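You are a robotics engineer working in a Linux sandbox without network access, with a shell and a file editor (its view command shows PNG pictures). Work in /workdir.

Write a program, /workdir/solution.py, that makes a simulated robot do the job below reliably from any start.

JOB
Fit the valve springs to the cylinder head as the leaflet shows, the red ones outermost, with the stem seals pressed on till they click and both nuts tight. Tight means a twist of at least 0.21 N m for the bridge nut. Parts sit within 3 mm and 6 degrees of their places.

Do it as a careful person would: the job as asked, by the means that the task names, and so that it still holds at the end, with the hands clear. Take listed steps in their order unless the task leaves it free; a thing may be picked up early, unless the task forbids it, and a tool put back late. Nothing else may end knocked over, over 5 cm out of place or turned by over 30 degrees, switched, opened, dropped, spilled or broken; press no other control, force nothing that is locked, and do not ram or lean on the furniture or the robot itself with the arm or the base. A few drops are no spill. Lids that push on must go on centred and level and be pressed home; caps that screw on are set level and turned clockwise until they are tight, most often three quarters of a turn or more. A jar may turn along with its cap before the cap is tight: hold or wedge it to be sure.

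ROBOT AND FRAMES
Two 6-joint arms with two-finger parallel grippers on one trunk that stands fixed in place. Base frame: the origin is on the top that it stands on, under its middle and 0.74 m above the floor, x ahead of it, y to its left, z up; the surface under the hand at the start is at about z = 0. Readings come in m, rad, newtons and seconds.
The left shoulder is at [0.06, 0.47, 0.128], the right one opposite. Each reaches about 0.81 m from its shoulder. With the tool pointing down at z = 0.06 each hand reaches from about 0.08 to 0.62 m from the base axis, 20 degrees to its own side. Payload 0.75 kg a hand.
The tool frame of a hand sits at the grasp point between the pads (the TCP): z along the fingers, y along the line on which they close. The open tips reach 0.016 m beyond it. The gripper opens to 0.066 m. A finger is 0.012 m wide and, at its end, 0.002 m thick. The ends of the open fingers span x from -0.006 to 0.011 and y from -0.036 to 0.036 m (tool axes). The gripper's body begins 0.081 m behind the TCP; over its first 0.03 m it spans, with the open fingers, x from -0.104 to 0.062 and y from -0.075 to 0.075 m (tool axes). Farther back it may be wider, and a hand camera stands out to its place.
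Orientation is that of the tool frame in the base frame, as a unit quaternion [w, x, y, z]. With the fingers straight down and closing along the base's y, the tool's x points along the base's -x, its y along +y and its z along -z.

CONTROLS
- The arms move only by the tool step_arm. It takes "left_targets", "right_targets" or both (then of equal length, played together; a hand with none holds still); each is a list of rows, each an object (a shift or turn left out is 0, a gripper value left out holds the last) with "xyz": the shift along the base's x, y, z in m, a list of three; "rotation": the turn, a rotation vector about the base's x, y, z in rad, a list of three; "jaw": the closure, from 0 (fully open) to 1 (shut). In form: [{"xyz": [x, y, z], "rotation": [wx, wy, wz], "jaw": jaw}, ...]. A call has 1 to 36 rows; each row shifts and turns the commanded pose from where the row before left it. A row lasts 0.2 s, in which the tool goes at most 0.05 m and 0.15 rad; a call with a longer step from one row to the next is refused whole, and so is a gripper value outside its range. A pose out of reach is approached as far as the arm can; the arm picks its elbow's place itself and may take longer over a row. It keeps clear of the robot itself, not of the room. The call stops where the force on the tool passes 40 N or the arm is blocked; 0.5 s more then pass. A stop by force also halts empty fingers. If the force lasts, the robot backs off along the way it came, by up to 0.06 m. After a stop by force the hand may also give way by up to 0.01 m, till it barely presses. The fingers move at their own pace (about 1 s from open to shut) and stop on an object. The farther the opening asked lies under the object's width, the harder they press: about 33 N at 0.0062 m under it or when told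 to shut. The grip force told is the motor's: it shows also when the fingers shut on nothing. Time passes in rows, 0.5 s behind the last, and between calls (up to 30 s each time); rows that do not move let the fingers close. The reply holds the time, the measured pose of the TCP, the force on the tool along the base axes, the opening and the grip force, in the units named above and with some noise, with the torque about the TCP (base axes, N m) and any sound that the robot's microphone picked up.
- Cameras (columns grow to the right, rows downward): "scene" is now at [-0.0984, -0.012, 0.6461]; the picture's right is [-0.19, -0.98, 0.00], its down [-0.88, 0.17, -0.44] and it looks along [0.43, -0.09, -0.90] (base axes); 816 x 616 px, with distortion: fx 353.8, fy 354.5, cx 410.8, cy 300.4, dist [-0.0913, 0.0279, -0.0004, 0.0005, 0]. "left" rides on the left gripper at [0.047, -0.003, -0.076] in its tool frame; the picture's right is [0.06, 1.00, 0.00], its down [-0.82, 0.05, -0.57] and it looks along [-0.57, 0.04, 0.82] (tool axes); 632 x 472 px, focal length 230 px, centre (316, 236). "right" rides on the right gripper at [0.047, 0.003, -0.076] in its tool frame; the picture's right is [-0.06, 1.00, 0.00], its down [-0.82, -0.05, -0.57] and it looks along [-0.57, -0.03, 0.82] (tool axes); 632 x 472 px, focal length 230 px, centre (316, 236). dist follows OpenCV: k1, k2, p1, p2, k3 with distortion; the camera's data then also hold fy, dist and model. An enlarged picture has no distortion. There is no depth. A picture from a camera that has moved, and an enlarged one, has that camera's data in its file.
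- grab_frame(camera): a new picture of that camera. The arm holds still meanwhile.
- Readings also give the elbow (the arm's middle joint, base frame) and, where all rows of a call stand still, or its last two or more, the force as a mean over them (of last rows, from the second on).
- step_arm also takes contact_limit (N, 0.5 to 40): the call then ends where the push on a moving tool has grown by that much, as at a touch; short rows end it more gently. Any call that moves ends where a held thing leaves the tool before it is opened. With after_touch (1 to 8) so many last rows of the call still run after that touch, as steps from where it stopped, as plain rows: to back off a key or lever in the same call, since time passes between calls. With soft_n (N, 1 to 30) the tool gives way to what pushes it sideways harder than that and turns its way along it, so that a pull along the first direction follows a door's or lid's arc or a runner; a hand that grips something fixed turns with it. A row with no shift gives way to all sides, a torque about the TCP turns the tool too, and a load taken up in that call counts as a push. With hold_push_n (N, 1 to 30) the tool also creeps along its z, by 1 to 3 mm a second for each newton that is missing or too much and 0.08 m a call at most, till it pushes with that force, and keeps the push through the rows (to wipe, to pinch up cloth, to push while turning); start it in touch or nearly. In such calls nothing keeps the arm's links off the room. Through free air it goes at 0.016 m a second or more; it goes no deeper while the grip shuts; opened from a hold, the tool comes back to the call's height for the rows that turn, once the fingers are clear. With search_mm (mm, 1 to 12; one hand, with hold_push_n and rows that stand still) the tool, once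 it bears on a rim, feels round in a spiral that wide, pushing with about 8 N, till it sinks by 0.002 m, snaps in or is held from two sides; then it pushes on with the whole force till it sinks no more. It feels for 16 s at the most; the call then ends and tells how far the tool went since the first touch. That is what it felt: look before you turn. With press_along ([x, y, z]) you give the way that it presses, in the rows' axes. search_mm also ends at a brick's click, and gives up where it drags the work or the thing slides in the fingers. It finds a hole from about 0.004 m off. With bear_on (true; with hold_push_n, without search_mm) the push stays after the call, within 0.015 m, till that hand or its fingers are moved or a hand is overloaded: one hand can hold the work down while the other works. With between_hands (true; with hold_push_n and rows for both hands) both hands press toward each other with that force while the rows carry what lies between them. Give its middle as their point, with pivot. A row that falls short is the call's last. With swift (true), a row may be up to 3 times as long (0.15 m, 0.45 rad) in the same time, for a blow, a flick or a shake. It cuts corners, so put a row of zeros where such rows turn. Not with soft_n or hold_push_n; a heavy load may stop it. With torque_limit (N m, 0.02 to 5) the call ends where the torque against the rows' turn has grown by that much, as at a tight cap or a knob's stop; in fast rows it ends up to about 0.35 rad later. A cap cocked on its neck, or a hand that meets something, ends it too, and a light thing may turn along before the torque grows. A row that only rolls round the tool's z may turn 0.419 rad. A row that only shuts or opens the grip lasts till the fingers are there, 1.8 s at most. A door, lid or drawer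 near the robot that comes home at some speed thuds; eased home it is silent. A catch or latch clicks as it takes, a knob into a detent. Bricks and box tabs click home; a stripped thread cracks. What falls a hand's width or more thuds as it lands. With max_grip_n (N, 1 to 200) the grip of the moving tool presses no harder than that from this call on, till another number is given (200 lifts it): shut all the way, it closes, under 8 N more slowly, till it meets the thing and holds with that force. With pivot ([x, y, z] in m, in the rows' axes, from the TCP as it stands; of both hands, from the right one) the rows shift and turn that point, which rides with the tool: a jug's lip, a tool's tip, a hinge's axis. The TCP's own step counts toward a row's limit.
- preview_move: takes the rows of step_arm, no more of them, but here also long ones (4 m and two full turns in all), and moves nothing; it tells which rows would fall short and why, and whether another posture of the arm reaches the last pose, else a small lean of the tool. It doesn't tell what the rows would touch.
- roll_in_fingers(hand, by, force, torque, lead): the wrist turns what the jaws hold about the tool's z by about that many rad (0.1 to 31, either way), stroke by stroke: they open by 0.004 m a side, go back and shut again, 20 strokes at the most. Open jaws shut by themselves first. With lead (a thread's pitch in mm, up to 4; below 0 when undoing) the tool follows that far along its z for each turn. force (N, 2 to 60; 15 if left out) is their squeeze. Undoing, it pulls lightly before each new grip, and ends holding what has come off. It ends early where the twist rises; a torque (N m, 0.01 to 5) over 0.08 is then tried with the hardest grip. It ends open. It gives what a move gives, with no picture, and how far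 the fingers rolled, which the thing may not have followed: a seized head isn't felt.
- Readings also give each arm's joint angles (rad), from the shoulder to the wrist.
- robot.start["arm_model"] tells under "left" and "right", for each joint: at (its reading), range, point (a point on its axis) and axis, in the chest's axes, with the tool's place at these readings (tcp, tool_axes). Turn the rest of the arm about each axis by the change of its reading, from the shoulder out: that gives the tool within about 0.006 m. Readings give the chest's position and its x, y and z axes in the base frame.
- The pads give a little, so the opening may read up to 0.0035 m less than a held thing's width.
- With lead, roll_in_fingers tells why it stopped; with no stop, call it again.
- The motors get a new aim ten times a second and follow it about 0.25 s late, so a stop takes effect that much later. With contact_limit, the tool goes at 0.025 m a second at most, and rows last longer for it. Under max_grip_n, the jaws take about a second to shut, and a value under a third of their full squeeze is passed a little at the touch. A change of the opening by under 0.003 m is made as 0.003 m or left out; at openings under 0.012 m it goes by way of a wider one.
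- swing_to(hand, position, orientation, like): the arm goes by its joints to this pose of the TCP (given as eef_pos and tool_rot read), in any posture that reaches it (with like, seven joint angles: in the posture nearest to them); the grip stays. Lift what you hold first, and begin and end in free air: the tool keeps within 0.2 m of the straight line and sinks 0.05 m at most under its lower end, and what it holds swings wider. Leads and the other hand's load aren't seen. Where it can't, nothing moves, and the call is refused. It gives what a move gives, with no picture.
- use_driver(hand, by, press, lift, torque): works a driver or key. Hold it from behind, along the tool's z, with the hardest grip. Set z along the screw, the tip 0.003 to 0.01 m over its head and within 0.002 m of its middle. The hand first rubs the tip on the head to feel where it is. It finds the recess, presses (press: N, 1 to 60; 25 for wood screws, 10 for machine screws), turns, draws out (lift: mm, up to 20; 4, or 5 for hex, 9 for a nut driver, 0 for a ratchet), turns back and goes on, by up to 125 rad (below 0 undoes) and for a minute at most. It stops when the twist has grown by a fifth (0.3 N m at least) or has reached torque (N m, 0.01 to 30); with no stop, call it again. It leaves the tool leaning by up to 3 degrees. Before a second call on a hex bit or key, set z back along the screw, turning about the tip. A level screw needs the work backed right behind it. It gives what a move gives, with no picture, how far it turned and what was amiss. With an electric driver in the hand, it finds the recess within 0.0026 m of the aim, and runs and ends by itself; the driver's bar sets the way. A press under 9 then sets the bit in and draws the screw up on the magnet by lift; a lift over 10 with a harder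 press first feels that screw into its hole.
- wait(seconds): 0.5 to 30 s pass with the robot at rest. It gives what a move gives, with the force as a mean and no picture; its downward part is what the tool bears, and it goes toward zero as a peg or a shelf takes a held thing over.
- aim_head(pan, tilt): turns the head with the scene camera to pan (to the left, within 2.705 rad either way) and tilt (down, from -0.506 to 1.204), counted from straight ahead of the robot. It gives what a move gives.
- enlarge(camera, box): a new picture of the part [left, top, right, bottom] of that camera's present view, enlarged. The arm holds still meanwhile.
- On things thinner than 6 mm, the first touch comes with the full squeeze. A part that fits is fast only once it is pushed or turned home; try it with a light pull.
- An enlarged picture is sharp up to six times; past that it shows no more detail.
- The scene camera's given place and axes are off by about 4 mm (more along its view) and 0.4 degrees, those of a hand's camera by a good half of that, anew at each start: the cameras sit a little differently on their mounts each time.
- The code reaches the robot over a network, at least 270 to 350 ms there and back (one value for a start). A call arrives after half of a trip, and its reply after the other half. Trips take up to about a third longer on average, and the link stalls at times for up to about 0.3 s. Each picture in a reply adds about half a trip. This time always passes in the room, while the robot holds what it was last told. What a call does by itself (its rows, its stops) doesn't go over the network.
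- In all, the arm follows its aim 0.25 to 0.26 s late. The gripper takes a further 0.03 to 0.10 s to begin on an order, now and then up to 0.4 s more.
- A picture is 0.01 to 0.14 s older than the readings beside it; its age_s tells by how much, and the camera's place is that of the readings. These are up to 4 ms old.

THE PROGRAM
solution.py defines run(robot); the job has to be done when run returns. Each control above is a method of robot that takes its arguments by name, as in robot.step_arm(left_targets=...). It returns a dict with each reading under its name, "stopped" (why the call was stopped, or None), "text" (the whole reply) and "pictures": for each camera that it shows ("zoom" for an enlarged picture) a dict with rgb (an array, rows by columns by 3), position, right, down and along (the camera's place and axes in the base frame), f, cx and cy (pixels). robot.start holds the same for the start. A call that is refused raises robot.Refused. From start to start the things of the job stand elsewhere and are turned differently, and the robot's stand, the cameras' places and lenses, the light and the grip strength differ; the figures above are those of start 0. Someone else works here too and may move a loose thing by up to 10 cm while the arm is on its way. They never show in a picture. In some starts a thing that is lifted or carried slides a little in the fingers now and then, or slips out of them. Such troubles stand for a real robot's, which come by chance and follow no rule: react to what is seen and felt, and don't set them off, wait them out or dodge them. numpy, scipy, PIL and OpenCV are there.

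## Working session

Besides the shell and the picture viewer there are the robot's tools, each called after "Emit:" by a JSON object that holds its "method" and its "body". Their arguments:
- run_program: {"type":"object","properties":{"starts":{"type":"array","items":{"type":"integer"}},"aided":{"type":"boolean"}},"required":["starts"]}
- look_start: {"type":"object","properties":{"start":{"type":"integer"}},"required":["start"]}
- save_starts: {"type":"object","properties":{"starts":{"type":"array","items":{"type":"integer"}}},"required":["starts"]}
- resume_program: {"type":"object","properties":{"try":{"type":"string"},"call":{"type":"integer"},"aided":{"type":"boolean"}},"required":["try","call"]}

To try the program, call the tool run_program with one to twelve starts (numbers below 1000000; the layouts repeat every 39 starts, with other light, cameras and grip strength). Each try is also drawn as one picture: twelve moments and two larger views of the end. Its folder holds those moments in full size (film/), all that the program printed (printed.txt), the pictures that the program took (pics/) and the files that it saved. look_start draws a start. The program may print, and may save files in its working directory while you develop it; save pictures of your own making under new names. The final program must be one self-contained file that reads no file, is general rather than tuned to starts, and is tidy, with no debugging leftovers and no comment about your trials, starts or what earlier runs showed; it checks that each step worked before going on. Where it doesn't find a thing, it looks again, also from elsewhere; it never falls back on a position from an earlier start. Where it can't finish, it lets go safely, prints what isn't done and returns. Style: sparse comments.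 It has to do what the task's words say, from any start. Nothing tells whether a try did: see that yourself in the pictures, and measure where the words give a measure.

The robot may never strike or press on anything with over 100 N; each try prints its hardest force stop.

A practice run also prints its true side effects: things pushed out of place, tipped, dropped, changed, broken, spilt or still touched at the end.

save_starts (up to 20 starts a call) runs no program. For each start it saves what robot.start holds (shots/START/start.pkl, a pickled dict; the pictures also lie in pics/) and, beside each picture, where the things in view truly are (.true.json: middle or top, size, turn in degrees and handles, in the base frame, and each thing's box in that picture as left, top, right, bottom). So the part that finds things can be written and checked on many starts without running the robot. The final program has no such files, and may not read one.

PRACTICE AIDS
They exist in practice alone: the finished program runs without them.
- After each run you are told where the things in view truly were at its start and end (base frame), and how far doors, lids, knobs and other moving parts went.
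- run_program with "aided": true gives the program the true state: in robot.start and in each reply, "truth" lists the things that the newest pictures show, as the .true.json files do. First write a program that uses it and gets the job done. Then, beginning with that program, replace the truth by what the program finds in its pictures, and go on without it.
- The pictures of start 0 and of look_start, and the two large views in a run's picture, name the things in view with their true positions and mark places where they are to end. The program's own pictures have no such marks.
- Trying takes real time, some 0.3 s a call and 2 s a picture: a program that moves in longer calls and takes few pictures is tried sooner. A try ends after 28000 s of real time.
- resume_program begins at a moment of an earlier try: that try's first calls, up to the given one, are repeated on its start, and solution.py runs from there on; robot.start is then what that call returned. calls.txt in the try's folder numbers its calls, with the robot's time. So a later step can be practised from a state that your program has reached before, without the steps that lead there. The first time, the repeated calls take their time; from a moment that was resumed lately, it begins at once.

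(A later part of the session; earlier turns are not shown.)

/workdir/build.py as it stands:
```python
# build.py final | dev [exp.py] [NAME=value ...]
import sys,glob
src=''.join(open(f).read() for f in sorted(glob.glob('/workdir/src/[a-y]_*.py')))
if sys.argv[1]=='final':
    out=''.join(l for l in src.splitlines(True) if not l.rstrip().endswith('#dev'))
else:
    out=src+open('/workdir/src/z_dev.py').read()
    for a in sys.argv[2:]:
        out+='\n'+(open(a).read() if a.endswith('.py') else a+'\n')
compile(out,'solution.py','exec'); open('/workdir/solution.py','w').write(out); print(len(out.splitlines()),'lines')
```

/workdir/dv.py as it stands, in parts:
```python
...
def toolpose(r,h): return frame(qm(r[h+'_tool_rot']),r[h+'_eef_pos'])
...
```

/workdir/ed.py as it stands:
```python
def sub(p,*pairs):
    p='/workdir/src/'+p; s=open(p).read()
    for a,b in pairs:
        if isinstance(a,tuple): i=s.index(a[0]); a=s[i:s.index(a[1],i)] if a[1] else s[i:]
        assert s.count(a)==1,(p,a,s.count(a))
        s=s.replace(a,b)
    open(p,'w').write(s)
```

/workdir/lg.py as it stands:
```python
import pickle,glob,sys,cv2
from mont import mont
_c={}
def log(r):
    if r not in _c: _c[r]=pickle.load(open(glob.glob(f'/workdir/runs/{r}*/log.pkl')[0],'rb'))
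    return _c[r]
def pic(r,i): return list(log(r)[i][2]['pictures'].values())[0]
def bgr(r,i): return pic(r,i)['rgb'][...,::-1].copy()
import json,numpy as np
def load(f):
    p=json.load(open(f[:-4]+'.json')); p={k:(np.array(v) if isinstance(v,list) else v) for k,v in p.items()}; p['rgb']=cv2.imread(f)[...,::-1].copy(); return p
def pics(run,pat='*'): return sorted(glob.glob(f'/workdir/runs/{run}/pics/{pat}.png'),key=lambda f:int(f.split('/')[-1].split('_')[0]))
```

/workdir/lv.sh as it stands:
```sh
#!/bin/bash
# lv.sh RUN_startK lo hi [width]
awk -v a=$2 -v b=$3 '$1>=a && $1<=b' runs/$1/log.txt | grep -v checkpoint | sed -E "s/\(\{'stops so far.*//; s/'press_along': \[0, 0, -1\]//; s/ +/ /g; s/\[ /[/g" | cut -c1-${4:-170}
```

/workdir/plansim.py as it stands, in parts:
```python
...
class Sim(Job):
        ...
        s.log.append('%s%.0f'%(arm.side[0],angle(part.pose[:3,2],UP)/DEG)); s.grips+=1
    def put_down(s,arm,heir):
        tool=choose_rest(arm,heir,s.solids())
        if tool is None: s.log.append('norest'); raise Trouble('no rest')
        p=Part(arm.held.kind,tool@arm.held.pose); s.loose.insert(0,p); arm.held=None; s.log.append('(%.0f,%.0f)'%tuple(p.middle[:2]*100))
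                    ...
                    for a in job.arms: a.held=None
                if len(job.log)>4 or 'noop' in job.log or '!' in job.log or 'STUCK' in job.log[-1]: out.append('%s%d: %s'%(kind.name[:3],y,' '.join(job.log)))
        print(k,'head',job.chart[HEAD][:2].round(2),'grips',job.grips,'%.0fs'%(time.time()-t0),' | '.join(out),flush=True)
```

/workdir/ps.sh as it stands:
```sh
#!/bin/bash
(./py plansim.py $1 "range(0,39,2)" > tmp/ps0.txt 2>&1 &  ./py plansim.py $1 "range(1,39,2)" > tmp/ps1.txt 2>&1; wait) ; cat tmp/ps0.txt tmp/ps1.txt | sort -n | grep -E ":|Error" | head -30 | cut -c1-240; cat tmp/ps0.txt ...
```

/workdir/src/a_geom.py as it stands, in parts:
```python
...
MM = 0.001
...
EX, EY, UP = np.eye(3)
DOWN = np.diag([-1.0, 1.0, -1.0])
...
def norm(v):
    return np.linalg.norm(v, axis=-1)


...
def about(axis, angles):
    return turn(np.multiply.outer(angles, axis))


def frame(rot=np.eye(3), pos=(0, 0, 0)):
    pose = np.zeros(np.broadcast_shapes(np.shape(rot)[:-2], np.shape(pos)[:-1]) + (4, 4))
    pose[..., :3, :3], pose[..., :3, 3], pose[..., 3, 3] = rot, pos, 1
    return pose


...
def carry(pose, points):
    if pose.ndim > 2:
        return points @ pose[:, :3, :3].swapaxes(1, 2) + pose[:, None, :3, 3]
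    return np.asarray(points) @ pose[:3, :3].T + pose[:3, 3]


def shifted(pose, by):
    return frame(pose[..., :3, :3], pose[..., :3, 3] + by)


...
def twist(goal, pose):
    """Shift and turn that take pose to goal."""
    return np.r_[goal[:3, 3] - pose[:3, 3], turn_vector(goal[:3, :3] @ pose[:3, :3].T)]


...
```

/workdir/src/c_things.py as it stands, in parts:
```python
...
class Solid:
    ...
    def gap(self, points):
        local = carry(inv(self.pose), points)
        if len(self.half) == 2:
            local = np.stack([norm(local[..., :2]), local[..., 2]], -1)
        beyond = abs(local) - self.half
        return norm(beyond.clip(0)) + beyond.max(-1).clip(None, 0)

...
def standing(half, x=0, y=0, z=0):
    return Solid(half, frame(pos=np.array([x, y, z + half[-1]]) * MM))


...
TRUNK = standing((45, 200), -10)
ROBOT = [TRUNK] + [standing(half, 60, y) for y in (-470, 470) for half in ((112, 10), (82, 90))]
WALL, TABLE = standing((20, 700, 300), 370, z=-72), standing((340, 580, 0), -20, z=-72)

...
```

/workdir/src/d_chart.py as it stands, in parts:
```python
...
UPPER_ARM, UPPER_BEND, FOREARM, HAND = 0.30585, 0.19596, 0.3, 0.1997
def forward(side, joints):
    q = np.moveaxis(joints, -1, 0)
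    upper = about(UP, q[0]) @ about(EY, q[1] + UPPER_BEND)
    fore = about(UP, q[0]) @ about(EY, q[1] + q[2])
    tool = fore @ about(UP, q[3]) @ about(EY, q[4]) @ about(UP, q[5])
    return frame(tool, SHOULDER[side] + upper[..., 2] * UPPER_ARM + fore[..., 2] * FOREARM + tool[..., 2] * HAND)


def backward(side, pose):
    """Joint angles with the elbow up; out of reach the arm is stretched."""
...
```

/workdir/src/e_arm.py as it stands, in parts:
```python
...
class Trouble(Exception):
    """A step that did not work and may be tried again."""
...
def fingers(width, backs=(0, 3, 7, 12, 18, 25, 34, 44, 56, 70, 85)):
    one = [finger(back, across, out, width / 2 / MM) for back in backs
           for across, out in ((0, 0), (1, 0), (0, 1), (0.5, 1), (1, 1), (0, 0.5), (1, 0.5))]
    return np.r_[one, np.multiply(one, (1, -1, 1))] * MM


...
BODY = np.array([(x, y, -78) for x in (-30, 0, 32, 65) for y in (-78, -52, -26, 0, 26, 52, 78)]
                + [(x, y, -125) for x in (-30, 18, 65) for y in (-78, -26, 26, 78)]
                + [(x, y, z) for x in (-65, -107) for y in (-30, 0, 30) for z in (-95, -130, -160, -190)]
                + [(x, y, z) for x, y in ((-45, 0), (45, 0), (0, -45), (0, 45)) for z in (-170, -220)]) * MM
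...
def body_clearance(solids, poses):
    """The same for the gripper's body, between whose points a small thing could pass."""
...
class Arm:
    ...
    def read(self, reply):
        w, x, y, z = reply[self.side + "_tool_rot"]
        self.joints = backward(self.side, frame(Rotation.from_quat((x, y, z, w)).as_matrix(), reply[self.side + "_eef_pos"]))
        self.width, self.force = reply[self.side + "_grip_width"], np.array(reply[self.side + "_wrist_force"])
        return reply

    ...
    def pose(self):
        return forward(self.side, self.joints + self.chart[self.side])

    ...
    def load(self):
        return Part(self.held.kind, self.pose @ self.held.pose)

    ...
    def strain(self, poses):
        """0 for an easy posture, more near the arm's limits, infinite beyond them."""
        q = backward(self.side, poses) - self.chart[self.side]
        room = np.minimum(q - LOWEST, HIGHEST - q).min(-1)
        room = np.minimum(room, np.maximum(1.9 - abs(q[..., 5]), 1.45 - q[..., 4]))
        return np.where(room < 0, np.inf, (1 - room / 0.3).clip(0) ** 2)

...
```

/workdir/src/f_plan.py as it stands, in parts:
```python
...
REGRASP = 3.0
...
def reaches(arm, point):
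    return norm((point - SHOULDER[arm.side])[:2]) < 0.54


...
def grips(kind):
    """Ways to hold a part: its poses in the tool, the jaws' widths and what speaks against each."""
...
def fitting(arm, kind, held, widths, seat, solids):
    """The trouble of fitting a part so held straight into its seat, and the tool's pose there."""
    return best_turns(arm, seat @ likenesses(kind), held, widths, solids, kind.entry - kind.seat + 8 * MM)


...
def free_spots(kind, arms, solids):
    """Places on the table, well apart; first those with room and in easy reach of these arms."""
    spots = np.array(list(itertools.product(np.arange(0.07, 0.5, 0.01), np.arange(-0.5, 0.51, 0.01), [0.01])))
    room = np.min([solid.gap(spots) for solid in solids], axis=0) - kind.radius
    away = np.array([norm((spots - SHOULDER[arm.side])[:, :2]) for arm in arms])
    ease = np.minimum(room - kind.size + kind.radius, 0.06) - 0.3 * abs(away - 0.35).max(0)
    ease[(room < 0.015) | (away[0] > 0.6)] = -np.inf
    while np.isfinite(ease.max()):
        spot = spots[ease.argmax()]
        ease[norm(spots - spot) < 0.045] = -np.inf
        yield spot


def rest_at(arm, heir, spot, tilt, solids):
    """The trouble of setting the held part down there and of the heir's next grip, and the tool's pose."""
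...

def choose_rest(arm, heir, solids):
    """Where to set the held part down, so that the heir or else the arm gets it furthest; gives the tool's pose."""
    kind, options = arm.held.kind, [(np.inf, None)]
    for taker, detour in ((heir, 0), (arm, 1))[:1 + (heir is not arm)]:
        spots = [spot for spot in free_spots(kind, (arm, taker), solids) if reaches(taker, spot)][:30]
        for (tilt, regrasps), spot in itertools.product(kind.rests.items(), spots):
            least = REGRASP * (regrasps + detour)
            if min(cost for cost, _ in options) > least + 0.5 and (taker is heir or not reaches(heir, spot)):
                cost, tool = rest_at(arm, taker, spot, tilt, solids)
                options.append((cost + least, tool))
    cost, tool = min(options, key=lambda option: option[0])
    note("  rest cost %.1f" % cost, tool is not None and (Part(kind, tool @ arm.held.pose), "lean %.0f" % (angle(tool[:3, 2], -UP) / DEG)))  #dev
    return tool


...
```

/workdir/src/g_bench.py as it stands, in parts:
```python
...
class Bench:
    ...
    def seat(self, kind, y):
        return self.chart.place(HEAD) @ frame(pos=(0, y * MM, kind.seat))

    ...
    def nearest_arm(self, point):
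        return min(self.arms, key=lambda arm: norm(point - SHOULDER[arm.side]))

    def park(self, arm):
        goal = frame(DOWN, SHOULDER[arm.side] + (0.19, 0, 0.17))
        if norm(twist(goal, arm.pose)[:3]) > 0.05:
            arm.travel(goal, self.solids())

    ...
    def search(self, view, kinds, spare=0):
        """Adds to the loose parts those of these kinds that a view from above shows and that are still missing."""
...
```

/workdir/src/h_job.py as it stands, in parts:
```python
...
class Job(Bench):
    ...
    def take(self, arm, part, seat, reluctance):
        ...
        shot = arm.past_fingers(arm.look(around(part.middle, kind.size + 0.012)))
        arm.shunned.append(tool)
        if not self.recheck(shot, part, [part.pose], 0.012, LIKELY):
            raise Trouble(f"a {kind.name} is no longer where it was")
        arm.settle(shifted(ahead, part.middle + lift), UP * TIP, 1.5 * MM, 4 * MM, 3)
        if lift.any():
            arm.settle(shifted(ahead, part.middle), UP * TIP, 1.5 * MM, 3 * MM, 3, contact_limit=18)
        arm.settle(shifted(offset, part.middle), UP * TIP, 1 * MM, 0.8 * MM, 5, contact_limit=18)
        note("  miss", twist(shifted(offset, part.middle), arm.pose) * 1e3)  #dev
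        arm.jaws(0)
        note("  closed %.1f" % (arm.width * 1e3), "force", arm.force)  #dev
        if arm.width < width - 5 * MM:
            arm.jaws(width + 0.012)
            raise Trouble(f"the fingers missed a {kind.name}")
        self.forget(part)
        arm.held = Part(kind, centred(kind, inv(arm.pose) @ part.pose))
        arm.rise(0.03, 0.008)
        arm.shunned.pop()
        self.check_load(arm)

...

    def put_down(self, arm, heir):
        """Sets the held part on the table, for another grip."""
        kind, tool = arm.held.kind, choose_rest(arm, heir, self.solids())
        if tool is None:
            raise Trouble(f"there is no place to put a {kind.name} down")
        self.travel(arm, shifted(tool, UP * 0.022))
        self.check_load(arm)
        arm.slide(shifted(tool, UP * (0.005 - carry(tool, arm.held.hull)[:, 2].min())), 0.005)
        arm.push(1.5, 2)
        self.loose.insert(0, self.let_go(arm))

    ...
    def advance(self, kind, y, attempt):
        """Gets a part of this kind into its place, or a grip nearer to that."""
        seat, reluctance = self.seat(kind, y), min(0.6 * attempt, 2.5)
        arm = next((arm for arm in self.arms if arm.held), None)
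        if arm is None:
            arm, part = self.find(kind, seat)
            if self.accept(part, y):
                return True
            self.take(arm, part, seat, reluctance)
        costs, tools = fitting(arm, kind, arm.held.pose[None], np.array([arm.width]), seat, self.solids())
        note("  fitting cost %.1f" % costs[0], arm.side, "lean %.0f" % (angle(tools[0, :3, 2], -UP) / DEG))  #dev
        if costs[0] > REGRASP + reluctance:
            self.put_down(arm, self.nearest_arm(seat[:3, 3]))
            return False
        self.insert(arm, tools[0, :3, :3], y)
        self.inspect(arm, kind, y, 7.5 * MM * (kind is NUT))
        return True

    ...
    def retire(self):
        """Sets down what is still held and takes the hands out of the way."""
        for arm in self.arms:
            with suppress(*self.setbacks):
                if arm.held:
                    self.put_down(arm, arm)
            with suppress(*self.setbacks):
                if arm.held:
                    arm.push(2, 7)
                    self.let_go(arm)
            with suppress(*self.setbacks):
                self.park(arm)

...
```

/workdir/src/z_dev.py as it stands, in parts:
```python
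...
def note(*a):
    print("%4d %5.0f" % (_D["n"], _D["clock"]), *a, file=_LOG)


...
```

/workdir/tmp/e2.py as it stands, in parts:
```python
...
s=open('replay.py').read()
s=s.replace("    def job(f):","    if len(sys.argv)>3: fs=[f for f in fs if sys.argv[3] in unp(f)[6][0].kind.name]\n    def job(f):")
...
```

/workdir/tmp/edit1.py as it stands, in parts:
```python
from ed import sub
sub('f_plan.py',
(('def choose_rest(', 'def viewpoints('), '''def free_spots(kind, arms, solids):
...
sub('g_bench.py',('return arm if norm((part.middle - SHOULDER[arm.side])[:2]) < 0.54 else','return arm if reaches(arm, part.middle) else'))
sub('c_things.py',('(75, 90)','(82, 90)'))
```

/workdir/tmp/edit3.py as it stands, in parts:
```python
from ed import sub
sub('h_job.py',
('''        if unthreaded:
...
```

```bash
cd /workdir && cat > tmp/t.py <<'E'
from dv import *
C=pickle.load(open('runs/026_start19/calls.pkl','rb'))
for n,name,kw,r in C:
    if n in (69,71,75,96):
        if n==75: print(r['text'][:500])
        if 'right_eef_pos' in r:
            p=toolpose(r,'right'); print(n,p[:3,2],p[:3,0],body_clearance([TRUNK],p[None]), r['right_elbow'], np.round(backward('right',p),2))
            g=TRUNK.gap(carry(p,BODY)); print(BODY[g.argmin()],carry(p,BODY)[g.argmin()])
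            w=p[:3,3]-p[:3,2]*HAND; print('wrist',w,TRUNK.gap(w))
E
./py tmp/t.py; ls runs/026_start19/pics | head -30 | tr '\n' ' '
```

```text
71 [ 0.324  0.747 -0.58 ] [-0.177 -0.555 -0.813] [0.017] [0.031, -0.344, 0.405] [ 1.8   0.24  2.39 -2.11  0.6   2.54]
[-0.107  0.03  -0.095] [ 0.024 -0.053  0.168]
wrist [-0.001 -0.201  0.143] 0.1565365254590676
clock: 147.9
left_eef_pos: [0.2481, 0.4622, 0.3015]
left_tool_rot: [0.005, -0.017, 1.0, -0.019]
left_wrist_force: [-0.3, 0.1, -0.7]
left_torque: [0.02, -0.04, -0.01]
left_grip_width: 0.0262
left_grip_force: 0.0
left_joint angles: [0.0, -0.536, 0.0, 1.82, 0.04, 1.845, 0.045]
left_elbow: [-0.0421, 0.4699, 0.4159]
right_eef_pos: [0.0626, -0.0518, 0.0256]
right_tool_rot: [0.389, -0.514, 0.726, 0.239]
right_wrist_force: [-0.6, -2.2, 1.6]
right_torque: [-0.04, 0.0, -0.03]
right_grip_width: 0.027
right
75 [ 0.319  0.747 -0.583] [-0.169 -0.561 -0.811] [0.015] [0.0311, -0.3419, 0.404] [ 1.79  0.25  2.39 -2.12  0.59  2.54]
[-0.107  0.03  -0.095] [ 0.022 -0.052  0.166]
wrist [-0.001 -0.201  0.142] 0.15619734474929292
96 [ 0.318  0.753 -0.576] [-0.17  -0.553 -0.816] [0.016] [0.031, -0.342, 0.404] [ 1.8   0.25  2.39 -2.13  0.6   2.56]
[-0.107  0.03  -0.095] [ 0.021 -0.053  0.167]
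wrist [-0.002 -0.201  0.142] 0.15652321996819069
000_left.json 000_left.png 000_right.json 000_right.png 000_scene.json 000_scene.png 005_scene.json 005_scene.png 006_zoom.json 006_zoom.png 007_zoom.json 007_zoom.png 008_zoom.json 008_zoom.png 009_zoom.json 009_zoom.png 010_zoom.json 010_zoom.png 011_zoom.json 011_zoom.png 012_zoom.json 012_zoom.png 013_zoom.json 013_zoom.png 014_zoom.json 014_zoom.png 015_zoom.json 015_zoom.png 016_zoom.json 016_zoom.png 
```

```bash
cd /workdir && cat > exp/e42.py <<'E'
def experiment(robot):
    job = Job(robot); rng = np.random.default_rng(0); out = []
    for arm in job.arms: job.park(arm)
    for arm in job.arms:
        for solids, n in (([TRUNK], 110), (ROBOT[1:], 50)):
            got = 0
            while got < n:
                N = 2000
                pos = np.c_[rng.uniform(0.03, 0.3, N), rng.uniform(-0.55, 0.55, N), rng.choice([0.015, 0.03, 0.08, 0.14], N)]
                rot = about(UP, rng.uniform(0, 6.3, N)) @ about(EY, rng.uniform(0, 1, N)) @ about(UP, rng.uniform(0, 6.3, N)) @ DOWN
                P = frame(rot, pos)
                c = np.min([s.gap(carry(P, np.r_[BODY, fingers(0.03)])).min(1) for s in solids], axis=0)
                ok = (c > -0.01) & (c < 0.045) & (arm.strain(P) < 0.8) & (carry(P, BODY)[..., 2].min(1) > 0.005)
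                for p, cc in list(zip(P[ok], c[ok]))[:n - got]:
                    qs = np.linspace(arm.joints, backward(arm.side, shifted(p, UP * 0.0)), 7)
                    ps = forward(arm.side, qs)
                    rows = [{"xyz": t[:3].tolist(), "rotation": t[3:].tolist()} for t in map(twist, ps[1:], ps)]
                    try: r = robot.preview_move(**{arm.side + "_targets": rows})["text"]
                    except robot.Refused as e: r = "REF " + str(e)
                    out.append((arm.side, len(solids), p, cc, r)); got += 1
    pickle.dump(out, open("probe.pkl", "wb"))
E
./py build.py dev exp/e42.py
```

```text
2114 lines
```

Emit:
{"method": "run_program", "body": {"starts": [19], "aided": true}}

```text
start 19: the program ran to its end; ended at 106 s after 322 calls; force stops 0; side effects: none; picture: runs/028_start19/film.png
truly, at the start (base frame, m): red valve spring middle [0.245, 0.343, 0.013], turned 55.0 degrees; spring retainer middle [0.478, -0.396, 0.005], turned -44.0 degrees; blue valve spring middle [0.328, 0.146, 0.034], turned -69.0 degrees; spring retainer middle [0.338, -0.331, 0.019], turned -40.0 degrees; blue valve spring middle [0.343, 0.214, 0.034], turned -27.0 degrees; spring retainer middle [0.302, -0.514, 0.005], turned -100.0 degrees; red valve spring middle [0.436, 0.16, 0.013], turned 88.0 degrees; spring retainer middle [0.338, -0.277, 0.019], turned -83.0 degrees; spring bridge middle [0.42, -0.365, 0.019], turned -90.0 degrees; stem seal middle [0.282, 0.297, 0.021], turned 149.0 degrees; stem seal middle [0.382, 0.299, 0.021], turned 103.0 degrees; stem seal middle [0.271, 0.115, 0.007], turned 126.0 degrees; stem seal middle [0.25, 0.173, 0.007], turned 58.0 degrees; bridge nut middle [0.262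, -0.425, 0.008], turned -49.0 degrees; bridge nut middle [0.249, -0.501, 0.008], turned 156.0 degrees; twin head middle [0.325, -0.05, 0.071], turned -90.0 degrees
truly, at the end (base frame, m): red valve spring middle [0.245, 0.343, 0.013], turned 55.0 degrees; spring retainer middle [0.478, -0.396, 0.005], turned -44.0 degrees; blue valve spring middle [0.328, 0.146, 0.034], turned -69.0 degrees; spring retainer middle [0.338, -0.331, 0.019], turned -40.0 degrees; blue valve spring middle [0.343, 0.214, 0.034], turned -27.0 degrees; spring retainer middle [0.302, -0.514, 0.005], turned -100.0 degrees; red valve spring middle [0.436, 0.16, 0.013], turned 88.0 degrees; spring retainer middle [0.338, -0.277, 0.019], turned -83.0 degrees; spring bridge middle [0.42, -0.365, 0.019], turned -90.0 degrees; stem seal middle [0.282, 0.297, 0.021], turned 149.0 degrees; stem seal middle [0.382, 0.299, 0.021], turned 103.0 degrees; stem seal middle [0.271, 0.115, 0.007], turned 126.0 degrees; stem seal middle [0.25, 0.173, 0.007], turned 58.0 degrees; bridge nut middle [0.262, -0.425, 0.008], turned -49.0 degrees; bridge nut middle [0.249, -0.501, 0.008], turned 156.0 degrees; retainer board middle [0.365, -0.365, 0.011], turned -90.0 degrees
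```

```bash
cd /workdir && cat > tmp/t.py <<'E'
from dv import *
import re,collections
O=pickle.load(open('runs/028_start19/probe.pkl','rb'))
c=collections.Counter(re.sub(r'[-\d.]+','#',o[4])[:230] for o in O)
for k,v in c.most_common(7): print(v,k)
E
./py tmp/t.py
```

```text
298 every row is in reach
6 right hand would fall short: row # (row #: the arm would meet the robot's body; short by # m and # rad; no clear posture reaches the last pose from here; it does with the tool turned by [#, #, #] rad about the base axes)
5 left hand would fall short: row # (row #: the arm would meet the robot's body; short by # m and # rad; no clear posture reaches the last pose from here)
5 left hand would fall short: row # (row #: the arm would meet the robot's body; short by # m and # rad; no clear posture reaches the last pose from here; it does with the tool turned by [#, #, #] rad about the base axes)
2 right hand would fall short: row # (row #: the arm would meet the robot's body; short by # m and # rad; no clear posture reaches the last pose from here)
2 right hand would fall short: row # (row #: the arm would meet the robot's body; short by # m and # rad; another posture of the arm reaches the last pose)
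1 left hand would fall short: row #, # (row #: the arm would meet the robot's body; short by # m and # rad; no clear posture reaches the last pose from here)
```

```bash
cd /workdir && cat > tmp/t.py <<'E'
from dv import *
O=pickle.load(open('runs/028_start19/probe.pkl','rb'))
P=np.r_[BODY,fingers(0.03)]
for n in (1,4):
    S=[TRUNK] if n==1 else ROBOT[1:]
    R=[(min(o[3],body_clearance(S,o[2][None])[0]),'short' in o[4],o) for o in O if o[1]==n]
    print(n,'ok',[round(c*1e3) for c,b,o in sorted(R,key=lambda r:r[0]) if not b][:25])
    for c,b,o in sorted(R,key=lambda r:r[0]):
        if b:
            g=np.min([s.gap(carry(o[2],P)) for s in S],axis=0); print('  %.0f'%(c*1e3),o[0][0],(P[g.argmin()]*1e3).round(),(carry(o[2],P)[g.argmin()]*1e3).round(),o[4].split('short by')[1][:22])
E
./py tmp/t.py
```

```text
1 ok [-10, -9, -9, -8, -8, -8, -7, -7, -6, -6, -6, -6, -6, -5, -5, -5, -4, -4, -4, -3, -3, -2, -2, -2, -2]
  -10 r [  45.    0. -220.] [-10.  35. 239.]  0.007 m and 0.0 rad; 
  -10 l [  18.  -78. -125.] [24. 10. 54.]  0.009 m and 0.017 rad
  -6 l [ 65.  26. -78.] [ 20.  24. 105.]  0.019 m and 0.017 rad
  -6 l [ 8. 17. 16.] [28. 11. 18.]  0.039 m and 0.175 rad
  -3 l [  0. -78. -78.] [ 25.  23. 127.]  0.021 m and 0.017 rad
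  -3 r [ 32.  78. -78.] [ 30.  13. 141.]  0.029 m and 0.052 rad
  3 r [   0.   45. -220.] [ -4.  48. 196.]  0.014 m and 0.035 rad
  10 r [ 8. 15. 16.] [ 44. -12.  27.]  0.006 m and 0.017 rad
  13 l [-10. -28.  -9.] [ 51. -15.  29.]  0.03 m and 0.07 rad; 
4 ok [-8, -7, -7, -6, -5, -4, -3, -1, -1, 0, 1, 1, 1, 2, 2, 4, 4, 4, 5, 5, 6, 7, 7, 8, 8]
  -10 r [ 8. 16. 16.] [ 133. -529.   10.]  0.014 m and 0.052 rad
  -9 l [ 8. 15. 16.] [148. 477.  11.]  0.015 m and 0.105 rad
  -8 r [ -30.  -78. -125.] [ 134. -466.  157.]  0.022 m and 0.209 rad
  -8 l [ -2. -15.  16.] [ 76. 370.  12.]  0.028 m and 0.209 rad
  -7 l [-107.  -30.  -95.] [ -5. 433.  76.]  0.017 m and 0.262 rad
  -5 l [ 65.  52. -78.] [114. 416.  93.]  0.019 m and 0.035 rad
  -5 r [  65.   78. -125.] [ 137. -475.  143.]  0.003 m and 0.017 rad
  3 r [ 65. -52. -78.] [ 131. -428.  183.]  0.01 m and 0.017 rad;
  4 l [  0.  78. -78.] [136. 510. 114.]  0.026 m and 0.209 rad
  11 r [  0. -78. -78.] [  99. -385.  108.]  0.026 m and 0.052 rad
  12 r [ -30.   78. -125.] [ 154. -458.  127.]  0.004 m and 0.017 rad
  21 l [-30. -78. -78.] [ 57. 368. 188.]  0.01 m and 0.105 rad;
  28 r [ 65. -78. -78.] [ 146. -402.  186.]  0.014 m and 0.035 rad
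```

```bash
cd /workdir && cat > tmp/t.py <<'E'
import re,glob,numpy as np
R=[]
for f in sorted(glob.glob('runs/02[3-6]_*/log.txt')):
    L=open(f).read().split('\n')
    for i,l in enumerate(L):
        m=re.search(r' miss \[([^\]]*)\]',l)
        if m:
            d=np.array(m.group(1).split(),float); t=[x for x in L[i:i+9] if 'TROUBLE' in x]
            R.append((round(float(np.linalg.norm(d[:3])),1),f[5:16]+l[:5],t[0].split('TROUBLE')[1][:22] if t else ''))
R.sort(); print(len(R),np.percentile([r[0] for r in R],[50,90,99])); print(*R[-12:],sep='\n')
E
./py tmp/t.py; for k in "14 455 465" "28 491 501" "18 579 591"; do set -- $k; echo "== $1"; ./lv.sh 026_start$1 $2 $3 150 | grep -v "sight\|recheck"; done
```

```text
375 [0.8 1.2 1.5]
(1.3, '026_start18 140 ', '')
(1.3, '026_start18 226 ', '')
(1.3, '026_start18 317 ', '')
(1.3, '026_start23 365 ', '')
(1.4, '023_start29 464 ', '')
(1.4, '024_start35  72 ', '')
(1.5, '023_start3/ 267 ', '')
(1.5, '023_start30 133 ', '')
(1.5, '024_start25 317 ', '')
(1.7, '024_start12  51 ', '')
(13.0, '026_start19  96 ', ' the fingers missed a ')
(13.1, '026_start19  75 ', ' the fingers missed a ')
== 14
 455 762 > step r 6 [0. 0. 0.] {'hold_push_n': 3.0, } pos [324.2 -66.6 128.6] F [-0.4 -0.8 3.3] w 25.2 
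 457 762 held [3.61 0.19 12.86] [0.15 -0.07 -0.99] width 25.2
 457 762 over seat [0.09 -1.11 4.37] tilt 0.1
 458 766 > step r 7 [0. 0. 0.] {'hold_push_n': 5.5, } pos [324.3 -66.4 128.5] F [-0.3 1.2 5.4] w 25.2 
 459 768 > step r 4 [0. 0. 0.] {'hold_push_n': 2.0, } pos [324. -66.7 128.7] F [-0.6 -0.4 2.4] w 25.2 
 461 768 held [3.57 0.21 12.87] [0.15 -0.08 -0.98] width 25.2
 461 768 over seat [-0.15 -1.17 4.55] tilt 0.3
 462 772 > step r 7 [0. 0. 0.] {'hold_push_n': 7.5, } pos [323.7 -65.1 128.3] F [1.2 2.6 6.9] w 25.2 
 463 774 > step r 4 [0. 0. 0.] {'hold_push_n': 2.0, } pos [323.3 -66.2 128.5] F [-1.2 -1.8 3.7] w 25.2 
 465 774 held [3.53 0.14 12.95] [0.15 -0.06 -0.99] width 25.2
 465 774 over seat [-0.87 -0.8 4.28] tilt 0.8
 465 774 TROUBLE a retainer did not go on
== 28
 491 855 > step r 6 [0. 0. 0.] {'hold_push_n': 3.0, } pos [227.2 -123.3 126.7] F [-0.6 -0.7 4.8] w 25.4 
 493 855 held [3.7 0.01 10.45] [-0.26 -0. -0.97] width 25.4
 493 855 over seat [0.46 -0.96 4.95] tilt 0.4
 494 860 > step r 7 [0. 0. 0.] {'hold_push_n': 5.5, } pos [227.1 -122.9 126.7] F [-1. -1.2 8.4] w 25.4 
 495 861 > step r 4 [0. 0. 0.] {'hold_push_n': 2.0, } pos [226.9 -123.8 126.5] F [0.3 0.3 3.1] w 25.4 
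 497 861 held [3.72 0.01 10.41] [-0.26 -0. -0.97] width 25.4
 497 861 over seat [0.22 -1.28 4.89] tilt 0.3
 498 866 > step r 7 [0. 0. 0.] {'hold_push_n': 7.5, } pos [227.1 -122.7 126.5] F [0.3 -1.4 7.8] w 25.4 
 499 867 > step r 4 [0. 0. 0.] {'hold_push_n': 2.0, } pos [226.8 -124.2 126.3] F [-0.4 -1.4 2.8] w 25.4 
 501 867 held [3.67 -0. 10.51] [-0.26 -0. -0.97] width 25.4
 501 867 over seat [0.06 -1.61 4.58] tilt 0.2
 501 867 TROUBLE a retainer did not go on
== 18
 579 1006 > step l 2 [1.5 -3.6 -0.7] pos [214.4 98.1 166.9] F [-1.4 5.2 -1. ] w 28.3 
 580 1008 > step l 6 [-1.2 1.7 -12.1] pos [214.7 98.1 160.8] F [-0.9 0. 6.5] w 28.3 
 581 1011 > step l 8 [0. 0. 0.] {'hold_push_n': 3.0, } pos [214.8 98.1 160.8] F [-1.2 1.4 3.9] w 28.3 
 583 1011 held [2.43 0.04 15.02] [0.61 -0.01 -0.79] width 28.3
 583 1011 over seat [0.81 0.14 13.53] tilt 0.4
 584 1016 > step l 10 [0. 0. 0.] {'hold_push_n': 5.5, } pos [214.8 98.1 160.7] F [-0.1 -0.9 6.8] w 28.3 
 585 1017 > step l 4 [0. 0. 0.] {'hold_push_n': 2.0, } pos [214.8 98.2 160.8] F [-0.2 2. 2.6] w 28.3 
 587 1017 held [2.45 0.04 15. ] [0.61 -0.01 -0.8 ] width 28.3
 587 1017 over seat [0.83 0.55 13.74] tilt 0.5
 588 1022 > step l 10 [0. 0. 0.] {'hold_push_n': 7.5, } pos [214.9 98.2 160.7] F [-1.2 -2. 8.2] w 28.3 
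 589 1024 > step l 4 [0. 0. 0.] {'hold_push_n': 2.0, } pos [214.7 98.4 160.8] F [0.2 2.1 0.4] w 28.3 
 591 1024 held [2.44 0.05 15.02] [0.61 -0.01 -0.79] width 28.3
 591 1024 over seat [0.73 0.83 13.82] tilt 0.4
 591 1024 TROUBLE a nut did not go on
```

```bash
cd /workdir && cat > tmp/edit4.py <<'E'
from ed import sub
sub('c_things.py',
(('ROBOT = ','WALL, TABLE'),'''ROBOT = [TRUNK, standing((62, 70), -10, z=60), standing((80, 12), -10)]
ROBOT += [standing(half, 60, y) for y in (-470, 470) for half in ((112, 10), (90, 105))]
'''))
sub('f_plan.py',
('np.arange(0.07, 0.5, 0.01), np.arange(-0.5, 0.51, 0.01)','np.arange(7, 48) / 100, np.arange(-44, 45) / 100'),
(('def choose_rest(','    cost, tool = min(options'),'''def choose_rest(arm, takers, solids):
    """The tool's pose that sets the held part down where the first of the takers to reach it gets it furthest.

    takers tells for each arm what speaks against it.
    """
    kind, options = arm.held.kind, [(np.inf, None)]
    for taker, detour in takers.items():
        spots = [spot for spot in free_spots(kind, (arm, taker), solids)
                 if next((other for other in takers if reaches(other, spot)), None) is taker]
        for (tilt, regrasps), (rank, spot) in itertools.product(kind.rests.items(), enumerate(spots[:30])):
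            least = REGRASP * regrasps + detour + 0.02 * rank
            if min(cost for cost, _ in options) > least:
                cost, tool = rest_at(arm, taker, spot, tilt, solids)
                options.append((cost + least, tool))
'''))
sub('h_job.py',
('''        note("  miss", twist(shifted(offset, part.middle), arm.pose) * 1e3)  #dev
''','''        note("  miss", twist(shifted(offset, part.middle), arm.pose) * 1e3)  #dev
        if norm(offset[:3, 3] + part.middle - arm.pose[:3, 3]) > 5 * MM:
            raise Trouble(f"the {arm.side} hand does not get at a {kind.name}")
'''),
('def put_down(self, arm, heir):','def put_down(self, arm, takers):'),
('choose_rest(arm, heir, self.solids())','choose_rest(arm, takers, self.solids())'),
('''            self.put_down(arm, self.nearest_arm(seat[:3, 3]))
''','''            held, widths, _ = grips(kind)
            again = fitting(arm, kind, held[::7], widths[::7], seat, self.solids())[0].min()
            self.put_down(arm, {self.nearest_arm(seat[:3, 3]): 0, arm: min(again + reluctance, REGRASP)})
'''),
('self.put_down(arm, arm)','self.put_down(arm, {arm: 0})'))
s=open('plansim.py').read().replace('def put_down(s,arm,heir)','def put_down(s,arm,heir)').replace("if len(job.log)>4 or","if len(job.log)>4 or len({x[0] for x in job.log}&{'l','r'})>1 or")
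open('plansim.py','w').write(s)
E
./py tmp/edit4.py; ./ps.sh 0
```

```text
1 head [ 0.33 -0.05] grips 16 24s sea-75: l0 (19,-0) r0 L0 | ret-75: nogrip ! ! nogrip ! ! nogrip ! ! nogrip ! ! STUCK no grip
4 head [0.33 0.05] grips 18 25s ret25: r60 (11,10) l40 L23
9 head [ 0.33 -0.06] grips 16 21s sea25: l180 (11,-10) r90 L45
12 head [ 0.33 -0.05] grips 17 23s sea-25: l180 (7,-12) r90 L53
14 head [ 0.32 -0.  ] grips 16 24s sea-75: l180 (11,-10) r90 L45
19 head [ 0.32 -0.05] grips 17 20s sea-75: l180 (10,-11) r90 L45
38 head [ 0.33 -0.05] grips 17 19s red-75: l90 (12,-10) r90 L45
     13 grips 15
     15 grips 16
      9 grips 17
      2 grips 18
```

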